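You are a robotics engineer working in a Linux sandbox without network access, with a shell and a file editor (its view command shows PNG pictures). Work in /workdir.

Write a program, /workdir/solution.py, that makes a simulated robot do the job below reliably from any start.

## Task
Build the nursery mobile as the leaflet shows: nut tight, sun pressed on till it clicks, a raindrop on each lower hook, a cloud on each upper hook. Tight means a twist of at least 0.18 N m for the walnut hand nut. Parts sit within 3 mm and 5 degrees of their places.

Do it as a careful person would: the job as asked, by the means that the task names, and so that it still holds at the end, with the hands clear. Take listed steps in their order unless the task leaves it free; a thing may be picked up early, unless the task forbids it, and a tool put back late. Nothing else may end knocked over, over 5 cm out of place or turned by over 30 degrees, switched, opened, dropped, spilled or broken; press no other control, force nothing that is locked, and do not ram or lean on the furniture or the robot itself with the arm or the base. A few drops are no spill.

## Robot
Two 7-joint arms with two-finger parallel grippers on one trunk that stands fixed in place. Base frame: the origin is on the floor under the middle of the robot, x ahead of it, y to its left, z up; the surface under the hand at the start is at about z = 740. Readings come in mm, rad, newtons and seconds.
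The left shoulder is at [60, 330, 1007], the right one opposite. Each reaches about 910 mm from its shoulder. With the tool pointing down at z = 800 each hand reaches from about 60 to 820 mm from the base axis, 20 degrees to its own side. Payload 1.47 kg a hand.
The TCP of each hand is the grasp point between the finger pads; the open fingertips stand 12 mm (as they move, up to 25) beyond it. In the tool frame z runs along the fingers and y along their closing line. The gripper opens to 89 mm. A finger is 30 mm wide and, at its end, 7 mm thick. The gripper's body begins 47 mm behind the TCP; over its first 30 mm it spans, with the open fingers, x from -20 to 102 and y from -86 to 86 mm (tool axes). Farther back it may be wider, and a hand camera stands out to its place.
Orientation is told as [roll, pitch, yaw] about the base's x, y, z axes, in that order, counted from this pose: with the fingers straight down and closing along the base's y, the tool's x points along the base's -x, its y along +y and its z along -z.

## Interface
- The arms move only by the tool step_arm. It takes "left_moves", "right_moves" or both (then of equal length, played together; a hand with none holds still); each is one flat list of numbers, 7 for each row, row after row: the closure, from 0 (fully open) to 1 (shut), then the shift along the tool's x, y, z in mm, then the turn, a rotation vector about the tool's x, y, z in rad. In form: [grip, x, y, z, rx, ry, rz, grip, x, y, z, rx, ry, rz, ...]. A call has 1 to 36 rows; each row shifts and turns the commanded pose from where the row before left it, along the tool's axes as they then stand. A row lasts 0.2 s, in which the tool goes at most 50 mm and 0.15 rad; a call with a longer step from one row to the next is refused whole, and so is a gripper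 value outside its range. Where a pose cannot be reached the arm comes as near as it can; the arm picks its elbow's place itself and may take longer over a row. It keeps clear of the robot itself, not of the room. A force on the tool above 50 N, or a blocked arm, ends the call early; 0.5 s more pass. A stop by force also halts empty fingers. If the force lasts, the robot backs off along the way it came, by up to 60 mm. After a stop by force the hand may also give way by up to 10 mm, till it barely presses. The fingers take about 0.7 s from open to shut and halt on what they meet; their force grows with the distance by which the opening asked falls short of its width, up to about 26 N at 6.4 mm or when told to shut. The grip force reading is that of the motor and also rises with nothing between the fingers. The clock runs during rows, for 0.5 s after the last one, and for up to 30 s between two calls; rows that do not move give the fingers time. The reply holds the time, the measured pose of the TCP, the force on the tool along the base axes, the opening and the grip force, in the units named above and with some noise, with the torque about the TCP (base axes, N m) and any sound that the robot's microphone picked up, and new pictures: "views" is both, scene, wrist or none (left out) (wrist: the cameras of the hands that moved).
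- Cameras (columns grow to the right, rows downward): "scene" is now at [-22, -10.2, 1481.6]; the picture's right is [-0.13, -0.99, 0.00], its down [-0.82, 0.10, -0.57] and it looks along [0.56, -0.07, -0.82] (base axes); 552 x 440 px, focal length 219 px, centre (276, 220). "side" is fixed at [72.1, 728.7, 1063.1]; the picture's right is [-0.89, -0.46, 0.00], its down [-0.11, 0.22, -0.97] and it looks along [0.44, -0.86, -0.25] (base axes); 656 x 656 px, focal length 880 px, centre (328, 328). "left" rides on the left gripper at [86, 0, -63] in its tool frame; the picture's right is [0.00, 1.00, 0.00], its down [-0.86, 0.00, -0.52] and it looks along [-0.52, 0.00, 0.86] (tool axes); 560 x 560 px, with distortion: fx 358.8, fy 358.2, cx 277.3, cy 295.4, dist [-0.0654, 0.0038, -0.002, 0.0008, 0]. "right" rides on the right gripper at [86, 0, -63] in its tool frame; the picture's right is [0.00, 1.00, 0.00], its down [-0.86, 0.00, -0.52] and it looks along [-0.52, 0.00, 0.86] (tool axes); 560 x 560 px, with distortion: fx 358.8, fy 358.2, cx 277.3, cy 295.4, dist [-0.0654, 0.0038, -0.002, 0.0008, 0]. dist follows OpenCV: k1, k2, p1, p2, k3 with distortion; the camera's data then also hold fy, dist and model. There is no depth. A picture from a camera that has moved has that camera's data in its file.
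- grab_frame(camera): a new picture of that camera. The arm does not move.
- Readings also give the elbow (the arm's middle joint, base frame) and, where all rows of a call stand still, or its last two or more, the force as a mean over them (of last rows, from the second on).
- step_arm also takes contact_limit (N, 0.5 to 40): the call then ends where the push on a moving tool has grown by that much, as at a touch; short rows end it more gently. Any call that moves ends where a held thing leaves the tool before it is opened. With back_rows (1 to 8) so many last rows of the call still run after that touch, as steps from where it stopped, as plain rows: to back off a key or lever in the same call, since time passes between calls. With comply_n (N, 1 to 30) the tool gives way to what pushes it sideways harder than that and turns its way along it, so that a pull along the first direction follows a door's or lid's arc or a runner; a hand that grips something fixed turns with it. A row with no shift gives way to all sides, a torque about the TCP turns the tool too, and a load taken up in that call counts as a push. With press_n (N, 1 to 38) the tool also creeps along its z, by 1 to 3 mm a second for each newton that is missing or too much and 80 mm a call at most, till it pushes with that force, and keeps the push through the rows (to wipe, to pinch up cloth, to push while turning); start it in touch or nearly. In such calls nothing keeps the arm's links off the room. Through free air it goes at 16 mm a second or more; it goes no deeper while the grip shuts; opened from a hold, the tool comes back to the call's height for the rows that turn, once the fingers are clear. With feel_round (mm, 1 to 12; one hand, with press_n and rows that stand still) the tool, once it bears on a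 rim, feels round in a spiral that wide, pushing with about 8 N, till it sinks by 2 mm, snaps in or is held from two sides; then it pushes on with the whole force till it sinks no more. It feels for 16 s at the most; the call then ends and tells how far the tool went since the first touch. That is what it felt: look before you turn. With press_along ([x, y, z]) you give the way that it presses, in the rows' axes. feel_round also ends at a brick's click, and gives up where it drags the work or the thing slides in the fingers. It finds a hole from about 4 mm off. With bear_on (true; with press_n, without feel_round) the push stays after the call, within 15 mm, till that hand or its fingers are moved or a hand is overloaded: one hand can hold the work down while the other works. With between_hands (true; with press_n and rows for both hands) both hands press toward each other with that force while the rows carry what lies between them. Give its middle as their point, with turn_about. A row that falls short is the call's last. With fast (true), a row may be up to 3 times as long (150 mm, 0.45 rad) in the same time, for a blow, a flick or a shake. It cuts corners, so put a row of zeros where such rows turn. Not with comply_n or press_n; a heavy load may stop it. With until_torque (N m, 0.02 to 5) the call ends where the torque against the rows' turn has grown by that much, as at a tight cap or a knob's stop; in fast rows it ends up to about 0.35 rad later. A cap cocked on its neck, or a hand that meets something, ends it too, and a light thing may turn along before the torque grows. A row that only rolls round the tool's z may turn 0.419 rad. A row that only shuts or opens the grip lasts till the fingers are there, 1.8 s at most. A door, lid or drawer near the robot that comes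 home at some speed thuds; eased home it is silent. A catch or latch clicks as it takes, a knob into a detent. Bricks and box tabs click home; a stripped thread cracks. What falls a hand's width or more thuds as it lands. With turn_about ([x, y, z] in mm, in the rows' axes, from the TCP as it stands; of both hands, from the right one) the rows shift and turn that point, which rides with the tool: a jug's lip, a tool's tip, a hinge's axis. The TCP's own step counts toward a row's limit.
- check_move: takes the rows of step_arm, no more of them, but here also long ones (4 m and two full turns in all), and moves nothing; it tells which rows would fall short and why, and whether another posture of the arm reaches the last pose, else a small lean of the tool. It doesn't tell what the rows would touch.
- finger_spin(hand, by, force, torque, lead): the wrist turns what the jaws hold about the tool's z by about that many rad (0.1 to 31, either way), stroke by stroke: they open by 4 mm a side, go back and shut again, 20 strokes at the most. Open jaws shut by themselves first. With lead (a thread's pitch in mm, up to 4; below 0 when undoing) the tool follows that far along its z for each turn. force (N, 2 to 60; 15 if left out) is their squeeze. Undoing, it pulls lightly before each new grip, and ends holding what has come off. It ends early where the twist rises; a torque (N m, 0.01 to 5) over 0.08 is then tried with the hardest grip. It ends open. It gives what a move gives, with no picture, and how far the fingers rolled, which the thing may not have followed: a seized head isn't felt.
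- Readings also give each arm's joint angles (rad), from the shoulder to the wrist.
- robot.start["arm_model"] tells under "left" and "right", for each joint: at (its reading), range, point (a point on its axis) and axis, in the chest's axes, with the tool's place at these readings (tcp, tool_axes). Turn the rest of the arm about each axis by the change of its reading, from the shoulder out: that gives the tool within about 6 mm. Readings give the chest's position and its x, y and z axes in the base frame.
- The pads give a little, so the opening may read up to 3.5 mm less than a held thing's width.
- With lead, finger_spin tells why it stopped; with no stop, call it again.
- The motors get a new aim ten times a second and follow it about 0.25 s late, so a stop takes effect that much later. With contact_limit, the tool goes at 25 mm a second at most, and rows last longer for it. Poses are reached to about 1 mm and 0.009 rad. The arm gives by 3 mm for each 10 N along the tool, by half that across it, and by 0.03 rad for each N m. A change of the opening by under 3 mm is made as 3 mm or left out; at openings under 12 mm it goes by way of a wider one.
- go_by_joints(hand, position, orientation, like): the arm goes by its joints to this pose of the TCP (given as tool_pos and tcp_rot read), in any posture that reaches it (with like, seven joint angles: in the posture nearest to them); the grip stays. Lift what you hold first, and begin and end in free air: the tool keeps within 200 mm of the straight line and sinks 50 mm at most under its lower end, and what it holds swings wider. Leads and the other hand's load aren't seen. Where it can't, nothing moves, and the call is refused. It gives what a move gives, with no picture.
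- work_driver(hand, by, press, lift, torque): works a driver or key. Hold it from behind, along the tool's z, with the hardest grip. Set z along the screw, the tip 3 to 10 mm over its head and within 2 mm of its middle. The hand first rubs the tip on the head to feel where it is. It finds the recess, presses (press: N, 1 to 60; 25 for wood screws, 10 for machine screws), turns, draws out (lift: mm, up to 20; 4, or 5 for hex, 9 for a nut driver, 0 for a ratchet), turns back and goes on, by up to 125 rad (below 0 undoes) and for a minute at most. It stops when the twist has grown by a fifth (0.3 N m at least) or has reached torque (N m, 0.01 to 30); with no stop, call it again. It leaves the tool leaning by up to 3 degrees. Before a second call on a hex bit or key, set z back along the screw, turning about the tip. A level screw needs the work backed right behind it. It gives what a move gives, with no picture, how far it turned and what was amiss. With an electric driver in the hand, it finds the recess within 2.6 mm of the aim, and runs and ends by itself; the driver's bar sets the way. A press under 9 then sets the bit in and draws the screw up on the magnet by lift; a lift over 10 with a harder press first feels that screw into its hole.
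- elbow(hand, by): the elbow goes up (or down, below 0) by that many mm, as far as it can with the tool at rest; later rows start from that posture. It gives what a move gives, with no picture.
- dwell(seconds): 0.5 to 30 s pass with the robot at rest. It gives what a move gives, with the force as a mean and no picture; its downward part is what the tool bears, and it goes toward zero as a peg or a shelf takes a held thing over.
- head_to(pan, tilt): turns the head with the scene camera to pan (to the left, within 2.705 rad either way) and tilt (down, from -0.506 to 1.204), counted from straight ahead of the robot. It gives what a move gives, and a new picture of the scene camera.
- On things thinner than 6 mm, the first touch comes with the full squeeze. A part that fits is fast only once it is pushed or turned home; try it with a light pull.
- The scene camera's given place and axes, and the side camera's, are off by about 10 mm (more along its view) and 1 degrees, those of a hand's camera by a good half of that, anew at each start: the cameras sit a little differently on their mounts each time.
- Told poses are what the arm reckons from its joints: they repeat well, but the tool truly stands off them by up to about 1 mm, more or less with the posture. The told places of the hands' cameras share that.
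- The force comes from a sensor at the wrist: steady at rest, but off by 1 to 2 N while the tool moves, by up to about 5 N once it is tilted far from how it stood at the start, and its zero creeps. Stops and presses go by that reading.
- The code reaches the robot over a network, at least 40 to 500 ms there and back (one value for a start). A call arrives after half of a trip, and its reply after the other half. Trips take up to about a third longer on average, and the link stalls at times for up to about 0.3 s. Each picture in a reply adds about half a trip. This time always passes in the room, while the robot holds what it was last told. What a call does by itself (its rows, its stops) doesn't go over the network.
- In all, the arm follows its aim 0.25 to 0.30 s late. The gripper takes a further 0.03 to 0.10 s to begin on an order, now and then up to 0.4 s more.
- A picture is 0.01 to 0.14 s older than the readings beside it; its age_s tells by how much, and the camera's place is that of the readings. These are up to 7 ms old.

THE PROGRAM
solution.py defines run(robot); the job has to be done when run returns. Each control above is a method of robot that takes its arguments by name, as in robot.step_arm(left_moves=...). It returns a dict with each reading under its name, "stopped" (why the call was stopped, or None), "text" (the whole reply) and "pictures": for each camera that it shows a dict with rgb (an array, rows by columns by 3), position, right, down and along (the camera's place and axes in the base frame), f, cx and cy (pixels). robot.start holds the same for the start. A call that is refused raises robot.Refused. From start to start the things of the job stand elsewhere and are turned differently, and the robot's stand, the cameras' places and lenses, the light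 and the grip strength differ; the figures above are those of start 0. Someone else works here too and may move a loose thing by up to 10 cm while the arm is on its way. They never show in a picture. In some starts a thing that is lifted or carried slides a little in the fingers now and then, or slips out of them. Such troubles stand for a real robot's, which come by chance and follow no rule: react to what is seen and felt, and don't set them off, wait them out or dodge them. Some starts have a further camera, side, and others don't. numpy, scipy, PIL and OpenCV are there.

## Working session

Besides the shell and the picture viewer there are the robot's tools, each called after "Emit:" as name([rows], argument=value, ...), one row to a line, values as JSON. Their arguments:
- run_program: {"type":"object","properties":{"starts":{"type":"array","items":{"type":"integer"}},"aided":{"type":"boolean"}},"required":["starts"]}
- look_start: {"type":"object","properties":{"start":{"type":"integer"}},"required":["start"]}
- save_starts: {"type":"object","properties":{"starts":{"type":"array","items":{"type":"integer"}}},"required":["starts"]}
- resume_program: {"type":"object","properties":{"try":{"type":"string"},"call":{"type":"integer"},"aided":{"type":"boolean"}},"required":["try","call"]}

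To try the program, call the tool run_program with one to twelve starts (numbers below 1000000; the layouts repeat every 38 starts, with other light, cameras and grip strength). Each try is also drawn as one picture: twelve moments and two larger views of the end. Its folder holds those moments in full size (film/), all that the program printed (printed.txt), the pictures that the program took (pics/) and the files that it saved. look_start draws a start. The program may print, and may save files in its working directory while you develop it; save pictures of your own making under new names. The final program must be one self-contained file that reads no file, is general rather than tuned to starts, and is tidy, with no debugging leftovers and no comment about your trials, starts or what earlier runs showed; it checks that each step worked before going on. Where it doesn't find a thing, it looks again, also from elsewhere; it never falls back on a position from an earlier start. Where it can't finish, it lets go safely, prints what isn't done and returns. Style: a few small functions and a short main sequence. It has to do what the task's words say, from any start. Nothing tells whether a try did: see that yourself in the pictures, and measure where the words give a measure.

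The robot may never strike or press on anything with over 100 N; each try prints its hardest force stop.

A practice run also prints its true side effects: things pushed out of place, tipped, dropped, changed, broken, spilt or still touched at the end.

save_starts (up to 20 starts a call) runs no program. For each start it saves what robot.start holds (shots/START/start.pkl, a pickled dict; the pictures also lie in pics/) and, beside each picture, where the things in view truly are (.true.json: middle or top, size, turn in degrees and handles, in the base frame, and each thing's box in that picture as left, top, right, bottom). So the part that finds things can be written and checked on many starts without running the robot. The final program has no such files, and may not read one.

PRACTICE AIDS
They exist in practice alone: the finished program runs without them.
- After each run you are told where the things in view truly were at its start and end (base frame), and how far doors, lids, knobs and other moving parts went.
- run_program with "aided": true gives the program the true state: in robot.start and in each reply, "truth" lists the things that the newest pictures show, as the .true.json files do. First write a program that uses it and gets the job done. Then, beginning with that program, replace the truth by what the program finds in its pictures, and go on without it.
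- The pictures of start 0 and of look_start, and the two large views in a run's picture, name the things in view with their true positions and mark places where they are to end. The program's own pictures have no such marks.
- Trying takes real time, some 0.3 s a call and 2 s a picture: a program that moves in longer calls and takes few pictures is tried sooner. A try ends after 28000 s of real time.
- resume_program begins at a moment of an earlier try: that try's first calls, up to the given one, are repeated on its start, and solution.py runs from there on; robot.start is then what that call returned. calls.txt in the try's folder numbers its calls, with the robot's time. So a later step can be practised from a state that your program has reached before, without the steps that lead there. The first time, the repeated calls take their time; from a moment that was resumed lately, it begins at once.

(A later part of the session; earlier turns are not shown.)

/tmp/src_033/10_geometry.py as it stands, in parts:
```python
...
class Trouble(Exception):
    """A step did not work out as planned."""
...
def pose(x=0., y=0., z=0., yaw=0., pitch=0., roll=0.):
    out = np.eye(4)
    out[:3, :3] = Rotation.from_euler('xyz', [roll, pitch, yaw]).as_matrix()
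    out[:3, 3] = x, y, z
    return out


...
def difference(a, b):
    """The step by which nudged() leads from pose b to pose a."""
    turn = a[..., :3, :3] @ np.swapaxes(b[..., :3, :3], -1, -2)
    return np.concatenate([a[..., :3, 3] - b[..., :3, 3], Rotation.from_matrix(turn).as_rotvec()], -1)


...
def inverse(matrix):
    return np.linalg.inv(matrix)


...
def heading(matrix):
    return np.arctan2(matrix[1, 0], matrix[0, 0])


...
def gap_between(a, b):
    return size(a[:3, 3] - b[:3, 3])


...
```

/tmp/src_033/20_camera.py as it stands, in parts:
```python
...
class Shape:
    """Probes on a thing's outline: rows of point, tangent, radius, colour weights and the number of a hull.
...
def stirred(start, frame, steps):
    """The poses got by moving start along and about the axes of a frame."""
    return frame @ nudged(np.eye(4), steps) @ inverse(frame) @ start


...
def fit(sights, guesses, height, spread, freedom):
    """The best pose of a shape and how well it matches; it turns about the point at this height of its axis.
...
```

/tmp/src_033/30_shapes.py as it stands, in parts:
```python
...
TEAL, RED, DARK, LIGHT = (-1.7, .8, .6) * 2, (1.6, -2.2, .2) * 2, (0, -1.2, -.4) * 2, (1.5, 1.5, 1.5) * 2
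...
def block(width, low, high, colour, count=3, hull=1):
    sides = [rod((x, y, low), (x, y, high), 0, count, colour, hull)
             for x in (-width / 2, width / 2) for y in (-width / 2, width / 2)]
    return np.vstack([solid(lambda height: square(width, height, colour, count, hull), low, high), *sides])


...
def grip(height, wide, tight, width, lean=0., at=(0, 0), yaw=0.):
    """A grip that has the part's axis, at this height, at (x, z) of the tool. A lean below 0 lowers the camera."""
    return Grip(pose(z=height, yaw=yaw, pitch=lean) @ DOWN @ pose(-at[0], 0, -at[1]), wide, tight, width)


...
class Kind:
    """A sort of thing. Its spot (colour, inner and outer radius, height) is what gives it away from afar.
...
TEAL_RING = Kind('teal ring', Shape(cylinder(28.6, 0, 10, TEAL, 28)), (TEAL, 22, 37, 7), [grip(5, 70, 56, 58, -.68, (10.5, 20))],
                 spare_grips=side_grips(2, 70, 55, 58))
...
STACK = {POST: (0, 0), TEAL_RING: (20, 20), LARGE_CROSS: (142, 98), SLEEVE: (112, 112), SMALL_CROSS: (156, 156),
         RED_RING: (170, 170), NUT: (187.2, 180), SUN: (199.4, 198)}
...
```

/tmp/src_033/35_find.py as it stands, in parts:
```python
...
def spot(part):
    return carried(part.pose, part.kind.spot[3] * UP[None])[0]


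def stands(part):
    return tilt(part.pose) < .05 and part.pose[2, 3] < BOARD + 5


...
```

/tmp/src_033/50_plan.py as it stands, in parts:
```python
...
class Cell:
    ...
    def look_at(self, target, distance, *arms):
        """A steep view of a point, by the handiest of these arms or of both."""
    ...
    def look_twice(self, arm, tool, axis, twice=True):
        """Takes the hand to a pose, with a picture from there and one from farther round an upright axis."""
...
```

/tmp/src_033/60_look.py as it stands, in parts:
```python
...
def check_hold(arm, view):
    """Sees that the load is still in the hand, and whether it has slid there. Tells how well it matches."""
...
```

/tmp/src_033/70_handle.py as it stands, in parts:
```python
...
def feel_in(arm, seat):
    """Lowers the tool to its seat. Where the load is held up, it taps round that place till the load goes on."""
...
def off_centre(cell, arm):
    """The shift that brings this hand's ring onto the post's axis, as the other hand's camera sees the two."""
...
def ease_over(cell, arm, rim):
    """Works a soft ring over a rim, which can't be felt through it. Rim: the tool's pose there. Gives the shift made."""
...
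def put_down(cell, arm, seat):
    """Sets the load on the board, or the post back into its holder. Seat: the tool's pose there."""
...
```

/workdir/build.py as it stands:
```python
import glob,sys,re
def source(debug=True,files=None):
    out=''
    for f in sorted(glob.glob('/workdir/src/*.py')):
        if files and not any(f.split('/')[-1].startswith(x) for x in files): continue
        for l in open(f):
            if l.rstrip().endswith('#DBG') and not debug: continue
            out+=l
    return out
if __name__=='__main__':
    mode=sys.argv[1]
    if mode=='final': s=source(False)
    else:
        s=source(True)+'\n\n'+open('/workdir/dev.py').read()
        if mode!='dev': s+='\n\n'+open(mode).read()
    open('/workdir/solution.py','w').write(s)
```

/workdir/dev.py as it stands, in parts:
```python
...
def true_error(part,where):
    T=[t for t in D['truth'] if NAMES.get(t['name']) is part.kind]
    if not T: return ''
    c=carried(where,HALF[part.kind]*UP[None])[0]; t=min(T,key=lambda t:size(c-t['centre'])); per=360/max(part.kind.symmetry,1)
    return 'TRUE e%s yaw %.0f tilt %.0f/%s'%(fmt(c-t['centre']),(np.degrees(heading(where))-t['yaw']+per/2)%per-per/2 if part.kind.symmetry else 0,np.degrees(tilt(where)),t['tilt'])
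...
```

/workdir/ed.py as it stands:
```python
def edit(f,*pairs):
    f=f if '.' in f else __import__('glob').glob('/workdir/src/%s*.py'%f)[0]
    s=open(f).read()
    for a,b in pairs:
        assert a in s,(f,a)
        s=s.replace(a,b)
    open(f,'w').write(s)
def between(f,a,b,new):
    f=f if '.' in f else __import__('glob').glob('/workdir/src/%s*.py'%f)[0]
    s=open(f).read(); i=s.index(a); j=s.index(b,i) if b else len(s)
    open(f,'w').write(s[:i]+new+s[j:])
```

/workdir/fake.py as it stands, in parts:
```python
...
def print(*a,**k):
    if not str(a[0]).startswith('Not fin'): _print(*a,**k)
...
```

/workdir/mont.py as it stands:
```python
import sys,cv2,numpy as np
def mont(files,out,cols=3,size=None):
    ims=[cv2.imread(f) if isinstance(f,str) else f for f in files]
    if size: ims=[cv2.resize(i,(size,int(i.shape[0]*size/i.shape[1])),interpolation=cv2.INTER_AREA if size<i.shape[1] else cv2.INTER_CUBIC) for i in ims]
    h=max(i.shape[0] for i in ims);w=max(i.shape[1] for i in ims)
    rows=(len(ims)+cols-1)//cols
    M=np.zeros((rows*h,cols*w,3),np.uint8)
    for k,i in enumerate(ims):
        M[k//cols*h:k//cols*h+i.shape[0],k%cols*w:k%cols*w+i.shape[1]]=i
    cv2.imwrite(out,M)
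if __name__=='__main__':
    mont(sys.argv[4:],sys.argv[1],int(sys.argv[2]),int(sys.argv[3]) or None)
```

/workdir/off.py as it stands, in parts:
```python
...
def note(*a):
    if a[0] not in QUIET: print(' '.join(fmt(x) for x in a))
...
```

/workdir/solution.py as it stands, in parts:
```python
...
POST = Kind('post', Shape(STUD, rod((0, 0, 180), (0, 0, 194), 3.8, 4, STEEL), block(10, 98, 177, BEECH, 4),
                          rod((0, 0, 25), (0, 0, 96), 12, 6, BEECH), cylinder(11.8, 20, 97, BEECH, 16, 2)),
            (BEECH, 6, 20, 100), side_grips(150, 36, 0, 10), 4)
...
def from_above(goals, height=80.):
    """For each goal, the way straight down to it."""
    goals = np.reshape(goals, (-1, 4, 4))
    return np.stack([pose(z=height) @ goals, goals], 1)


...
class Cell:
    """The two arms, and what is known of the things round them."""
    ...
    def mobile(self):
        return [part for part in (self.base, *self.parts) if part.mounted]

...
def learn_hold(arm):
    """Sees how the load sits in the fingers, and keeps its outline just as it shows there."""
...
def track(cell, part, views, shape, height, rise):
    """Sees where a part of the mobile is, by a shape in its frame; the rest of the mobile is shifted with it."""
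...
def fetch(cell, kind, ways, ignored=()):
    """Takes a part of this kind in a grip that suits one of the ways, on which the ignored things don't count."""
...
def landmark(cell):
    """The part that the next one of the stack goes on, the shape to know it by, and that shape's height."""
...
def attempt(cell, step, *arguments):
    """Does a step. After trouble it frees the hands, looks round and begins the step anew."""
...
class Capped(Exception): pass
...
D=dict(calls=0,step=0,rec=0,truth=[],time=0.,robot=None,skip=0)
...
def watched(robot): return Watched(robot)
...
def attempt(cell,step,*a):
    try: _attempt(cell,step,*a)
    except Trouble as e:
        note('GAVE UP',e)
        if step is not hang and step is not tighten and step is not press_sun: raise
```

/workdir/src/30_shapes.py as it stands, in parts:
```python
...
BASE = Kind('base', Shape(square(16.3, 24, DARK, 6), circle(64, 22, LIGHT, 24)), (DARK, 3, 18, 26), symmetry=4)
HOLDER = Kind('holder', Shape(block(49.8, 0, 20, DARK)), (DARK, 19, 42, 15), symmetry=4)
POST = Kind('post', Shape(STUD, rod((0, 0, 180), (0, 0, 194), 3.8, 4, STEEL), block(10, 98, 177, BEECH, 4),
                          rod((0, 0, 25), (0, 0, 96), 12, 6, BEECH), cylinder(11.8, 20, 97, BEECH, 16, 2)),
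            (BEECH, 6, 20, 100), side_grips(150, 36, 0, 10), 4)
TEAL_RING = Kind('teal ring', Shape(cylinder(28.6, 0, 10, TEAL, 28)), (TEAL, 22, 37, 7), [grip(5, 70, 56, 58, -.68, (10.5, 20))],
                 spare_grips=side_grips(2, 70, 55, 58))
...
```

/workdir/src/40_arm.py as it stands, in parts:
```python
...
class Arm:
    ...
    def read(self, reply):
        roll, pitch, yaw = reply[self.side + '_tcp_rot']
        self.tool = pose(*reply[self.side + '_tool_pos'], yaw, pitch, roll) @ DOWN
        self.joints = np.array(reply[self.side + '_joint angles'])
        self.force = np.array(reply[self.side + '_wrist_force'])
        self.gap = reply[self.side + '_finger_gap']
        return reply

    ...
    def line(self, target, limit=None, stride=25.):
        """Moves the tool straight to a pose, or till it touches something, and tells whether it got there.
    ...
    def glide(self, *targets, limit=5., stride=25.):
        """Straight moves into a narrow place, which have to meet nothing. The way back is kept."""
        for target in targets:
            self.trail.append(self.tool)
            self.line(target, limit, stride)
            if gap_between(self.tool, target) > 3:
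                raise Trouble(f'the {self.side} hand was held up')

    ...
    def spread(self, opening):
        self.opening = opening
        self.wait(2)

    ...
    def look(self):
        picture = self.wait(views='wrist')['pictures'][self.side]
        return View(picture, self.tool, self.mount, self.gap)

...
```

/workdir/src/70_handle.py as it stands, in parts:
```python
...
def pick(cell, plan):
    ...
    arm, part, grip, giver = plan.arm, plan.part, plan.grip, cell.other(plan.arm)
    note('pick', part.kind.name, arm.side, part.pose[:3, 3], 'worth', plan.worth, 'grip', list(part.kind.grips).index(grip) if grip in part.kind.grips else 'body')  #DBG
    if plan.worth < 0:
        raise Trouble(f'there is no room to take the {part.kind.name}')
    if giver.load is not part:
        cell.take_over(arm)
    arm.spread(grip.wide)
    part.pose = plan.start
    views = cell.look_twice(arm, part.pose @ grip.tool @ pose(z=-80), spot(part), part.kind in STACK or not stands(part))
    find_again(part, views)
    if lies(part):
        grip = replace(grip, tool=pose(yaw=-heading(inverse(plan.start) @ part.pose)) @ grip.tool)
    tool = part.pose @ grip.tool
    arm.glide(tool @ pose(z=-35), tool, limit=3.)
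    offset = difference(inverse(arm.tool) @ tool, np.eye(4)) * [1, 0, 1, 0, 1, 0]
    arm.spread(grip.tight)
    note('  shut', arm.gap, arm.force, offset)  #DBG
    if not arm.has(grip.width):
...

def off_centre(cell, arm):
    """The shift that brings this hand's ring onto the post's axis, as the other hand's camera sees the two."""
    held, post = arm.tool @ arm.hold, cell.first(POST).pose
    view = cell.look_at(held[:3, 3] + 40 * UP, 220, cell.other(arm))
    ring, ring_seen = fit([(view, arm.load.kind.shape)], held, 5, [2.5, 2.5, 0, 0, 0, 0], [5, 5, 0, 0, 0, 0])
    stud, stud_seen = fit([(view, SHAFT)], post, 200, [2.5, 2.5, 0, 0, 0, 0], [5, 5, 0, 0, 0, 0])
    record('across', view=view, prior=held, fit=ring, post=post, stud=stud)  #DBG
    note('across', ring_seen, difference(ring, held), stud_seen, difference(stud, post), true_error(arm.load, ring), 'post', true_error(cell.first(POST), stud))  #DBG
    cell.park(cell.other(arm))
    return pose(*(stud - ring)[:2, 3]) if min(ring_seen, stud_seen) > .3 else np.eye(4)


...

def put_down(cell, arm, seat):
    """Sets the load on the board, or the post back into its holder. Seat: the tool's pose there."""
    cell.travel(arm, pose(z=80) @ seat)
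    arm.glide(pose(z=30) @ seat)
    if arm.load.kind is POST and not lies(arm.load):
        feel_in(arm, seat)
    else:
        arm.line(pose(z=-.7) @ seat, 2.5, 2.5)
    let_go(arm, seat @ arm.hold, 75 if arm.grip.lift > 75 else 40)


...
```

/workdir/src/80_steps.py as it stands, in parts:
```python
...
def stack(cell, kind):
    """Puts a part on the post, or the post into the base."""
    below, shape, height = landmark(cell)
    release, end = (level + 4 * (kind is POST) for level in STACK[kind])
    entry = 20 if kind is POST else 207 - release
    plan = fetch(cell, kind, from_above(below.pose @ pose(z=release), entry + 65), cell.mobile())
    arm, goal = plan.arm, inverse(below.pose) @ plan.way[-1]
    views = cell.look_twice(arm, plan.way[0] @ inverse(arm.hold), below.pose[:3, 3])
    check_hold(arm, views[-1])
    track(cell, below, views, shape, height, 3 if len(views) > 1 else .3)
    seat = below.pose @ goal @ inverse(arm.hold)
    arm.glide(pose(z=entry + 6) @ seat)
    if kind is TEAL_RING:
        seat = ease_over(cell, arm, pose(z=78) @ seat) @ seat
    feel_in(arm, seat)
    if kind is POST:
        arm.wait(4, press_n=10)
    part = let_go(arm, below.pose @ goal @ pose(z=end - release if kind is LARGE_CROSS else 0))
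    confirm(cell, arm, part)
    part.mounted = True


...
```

View /workdir/v/a.png

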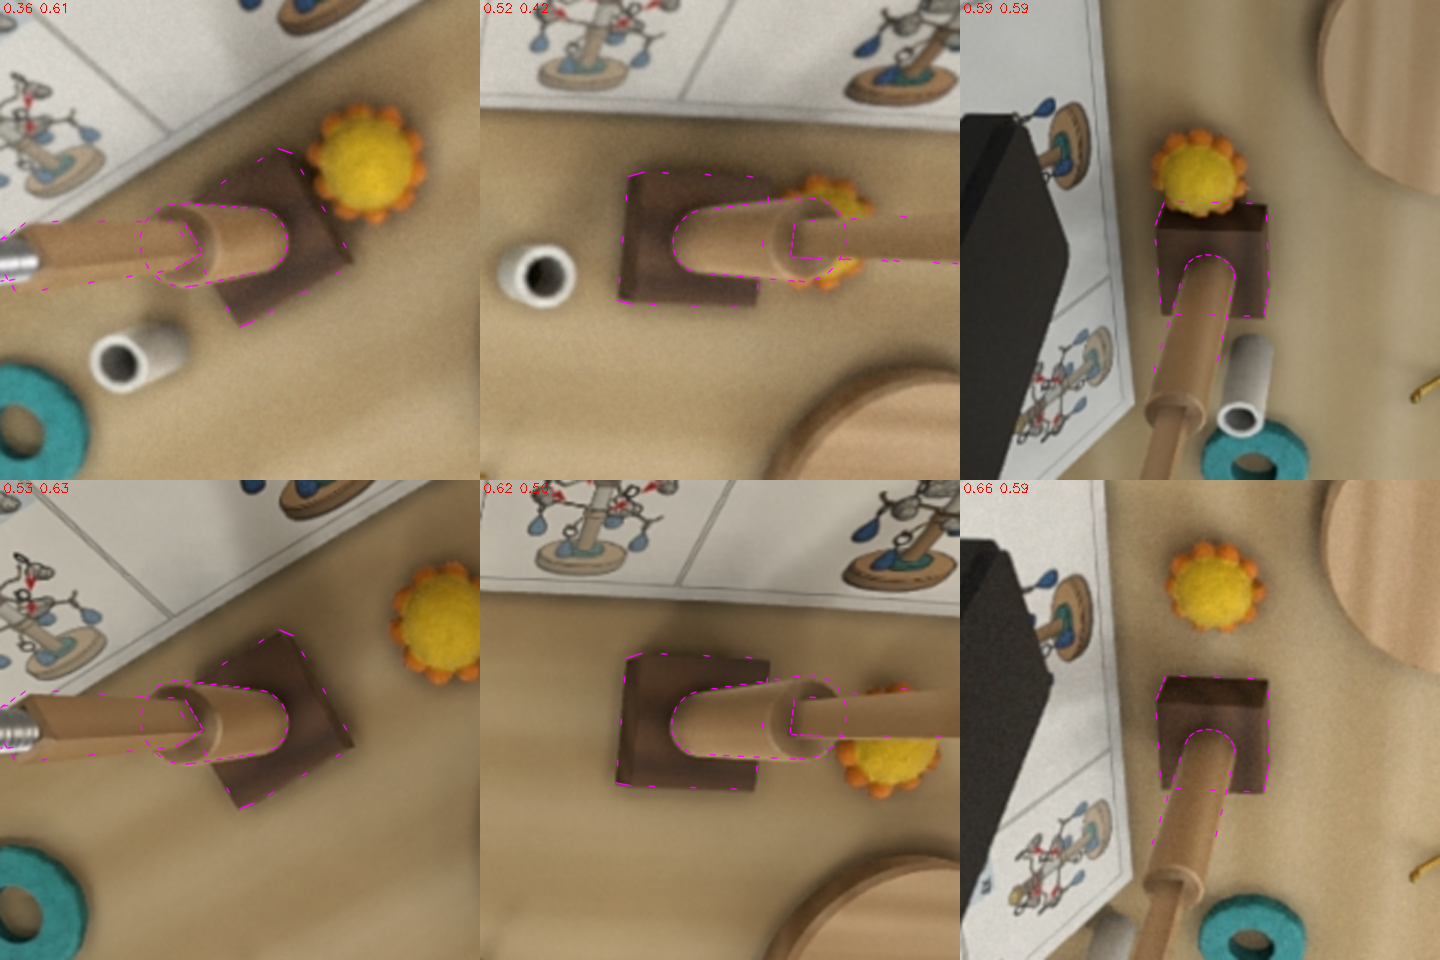

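```bash
cd /workdir && export OMP_NUM_THREADS=1 && cat ed.py && python - <<'E'
from ed import *
between('70','def off_centre(cell, arm):','def put_down(','''def ease_over(arm, seat):
    """Lowers the soft ring to its seat past the post's shoulder, which can't be felt through it.

    The ring is tipped to hook its near side behind the shoulder, and then pushed level. If it ends up askew,
    it is let go: either it slides down, or it stays on the shoulder and is taken again.
    """
    middle = pose(*(seat @ arm.hold @ pose(z=5))[:3, 3], heading(seat))
    way = stirred(seat, middle, [(out, aside, 78 + up, 0, tip, 0) for out, aside, up, tip in WAY])
    arm.glide(way[0])
    for tool in way[1:]:
        arm.line(tool, stride=2.)
    with suppress(Trouble):
        if check_hold(arm, arm.look()) > .5 and gap_between(arm.tool @ arm.hold, middle @ pose(z=59)) < 6:
            return feel_in(arm, pose(z=seat[2, 3] - arm.tool[2, 3]) @ arm.tool)
    arm.spread(arm.grip.wide)
    ring, quality = fit([(arm.look(), TEAL_RING.shape)], middle @ pose(z=73), 5, [2, 2, 4, .25, .25, 0], [4, 4, 4, .2, .2, 0])
    note('askew', quality, difference(ring, middle @ pose(z=73)), true_error(arm.load, ring))  #DBG
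    if quality > .4:
        arm.line(ring @ pose(z=5) @ inverse(ring) @ ring @ pose(z=-5) @ inverse(ring) @ pose(*(ring @ pose(z=5) - middle)[:3, 3]) @ seat)
        arm.spread(arm.grip.tight)
        arm.hold = inverse(arm.tool) @ ring
        raise Trouble('the teal ring does not go over the shoulder of the post')


''')
edit('70',("ring @ pose(z=5) @ inverse(ring) @ ring @ pose(z=-5) @ inverse(ring) @ pose(*(ring","pose(*(ring"),
 ("    views = cell.look_twice(arm, part.pose @ grip.tool @ pose(z=-80), spot(part), part.kind in STACK or not stands(part))\n",
  "    views = [cell.look_at(spot(part), 230, arm)] if part.kind is TEAL_RING else []\n    views += cell.look_twice(arm, part.pose @ grip.tool @ pose(z=-80), spot(part), part.kind in STACK or not stands(part))\n"))
edit('80',("""        seat = ease_over(cell, arm, pose(z=78) @ seat) @ seat
    feel_in(arm, seat)
""","""        ease_over(arm, seat)
    else:
        feel_in(arm, seat)
"""))
edit('30',("HOLDER = Kind('holder', Shape(block(49.8, 0, 20, DARK)), (DARK, 19, 42, 15), symmetry=4)\n",""),
 ("TEAL_RING = Kind(","HOLDER = Kind('holder', Shape(block(49.8, 0, 20, DARK)), (DARK, 19, 42, 15), symmetry=4)\nTEAL_RING = Kind("))
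E
python - <<'E'
exec(open('/workdir/off.py').read())
g=TEAL_RING.grips[0].tool; print(g.round(2), heading(g))
E
```

```text
def edit(f,*pairs):
    f=f if '.' in f else __import__('glob').glob('/workdir/src/%s*.py'%f)[0]
    s=open(f).read()
    for a,b in pairs:
        assert a in s,(f,a)
        s=s.replace(a,b)
    open(f,'w').write(s)
def between(f,a,b,new):
    f=f if '.' in f else __import__('glob').glob('/workdir/src/%s*.py'%f)[0]
    s=open(f).read(); i=s.index(a); j=s.index(b,i) if b else len(s)
    open(f,'w').write(s[:i]+new+s[j:])
[[-0.78  0.    0.63 -4.41]
 [ 0.    1.    0.    0.  ]
 [-0.63  0.   -0.78 27.15]
 [ 0.    0.    0.    1.  ]] 3.141592653589793
```

```bash
cd /workdir && export OMP_NUM_THREADS=1 && cat > x/teal.py <<'E'
WAYS=[[(3.5,0,8,.22),(3.5,0,0,.22),(-3.5,0,-3,.22),(-2.5,0,-8,0),(-2.5,0,-14,0)],
      [(3.5,0,8,0),(3.5,0,0,0),(-3.5,0,-4,0),(-2.5,0,-8,0),(-2.5,0,-14,0)],
      [(3.5,0,8,.22),(3.5,0,0,.22),(1.5,.9,-1,.22),(0,-.9,-1.5,.22),(-1.5,.9,-2,.2),(-2.5,-.9,-2.5,.18),(-3.5,.9,-3.5,.1),(-3.5,-.9,-4.5,.05),(-2.5,0,-8,0),(-2.5,0,-14,0)],
      [(3.5,0,8,.3),(3.5,0,-1,.3),(-3.5,0,-1.5,.3),(-3.5,0,-4,0),(-2.5,0,-14,0)]]
WAY=WAYS[0]
CAP=900
def T(name): return next(t for t in D['truth'] if t['name']==name)
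def _run(robot):
    global WAY
    robot=watched(robot); cell=Cell(robot)
    attempt(cell,find_base); attempt(cell,survey); attempt(cell,stack,POST)
    rnd=np.random.default_rng(int(robot.start['left_tool_pos'][0]*10)); n=rnd.integers(4)
    def trials(cell):
        global WAY
        nonlocal n
        kind=TEAL_RING; below,shape,height=landmark(cell)
        plan=fetch(cell,kind,from_above(below.pose@pose(z=20),187+65),cell.mobile())
        arm,goal=plan.arm,inverse(below.pose)@plan.way[-1]
        views=cell.look_twice(arm,plan.way[0]@inverse(arm.hold),below.pose[:3,3]); check_hold(arm,views[-1]); track(cell,below,views,shape,height,3 if len(views)>1 else .3)
        arm.glide(pose(z=193)@below.pose@goal@inverse(arm.hold)); trail=list(arm.trail)+[arm.tool]
        while True:
            n+=1; WAY=WAYS[n%4]; seat=below.pose@goal@inverse(arm.hold); F=pose(yaw=heading(seat))
            arm.trail=list(trail); arm.line(pose(z=92)@seat,5.); arm.look()
            nat=(np.subtract(T('teal felt ring')['centre'],T('mobile post')['centre'])-[0,0,776+92-854])@F[:3,:3]
            if T('mobile post')['centre'][2]>856: note('POST LIFTED'); raise Capped()
            err=rnd.uniform(-1,1,3)*[3,1.1,1]; head=['TRIAL',n%4,'err',err,'nat',nat,'gap',arm.gap,'tilt0',T('teal felt ring')['tilt']]
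            try: ease_over(arm,pose(*F[:3,:3]@err)@seat)
            except Trouble: note(*head,'STUCK'); raise
            clean=arm.opening<60; arm.spread(70.); arm.line(seat,5.); arm.look()
            note(*head,'CLEAN' if clean else 'ASKEW',T('teal felt ring')['centre'][2],T('mobile post')['centre'])
            if T('teal felt ring')['centre'][2]>778: raise Capped()
            seat=below.pose@goal@arm.grip.tool; arm.line(seat,5.); arm.spread(56.); arm.hold=inverse(arm.tool)@below.pose@goal; learn_hold(arm)
    global TRIES
    TRIES=20
    attempt(cell,trials)
def run(robot):
    try: _run(robot)
    except Capped: print('CAPPED')
E
python build.py x/teal.py && python -c "import ast;ast.parse(open('solution.py').read())"
```

```text
(no output)
```

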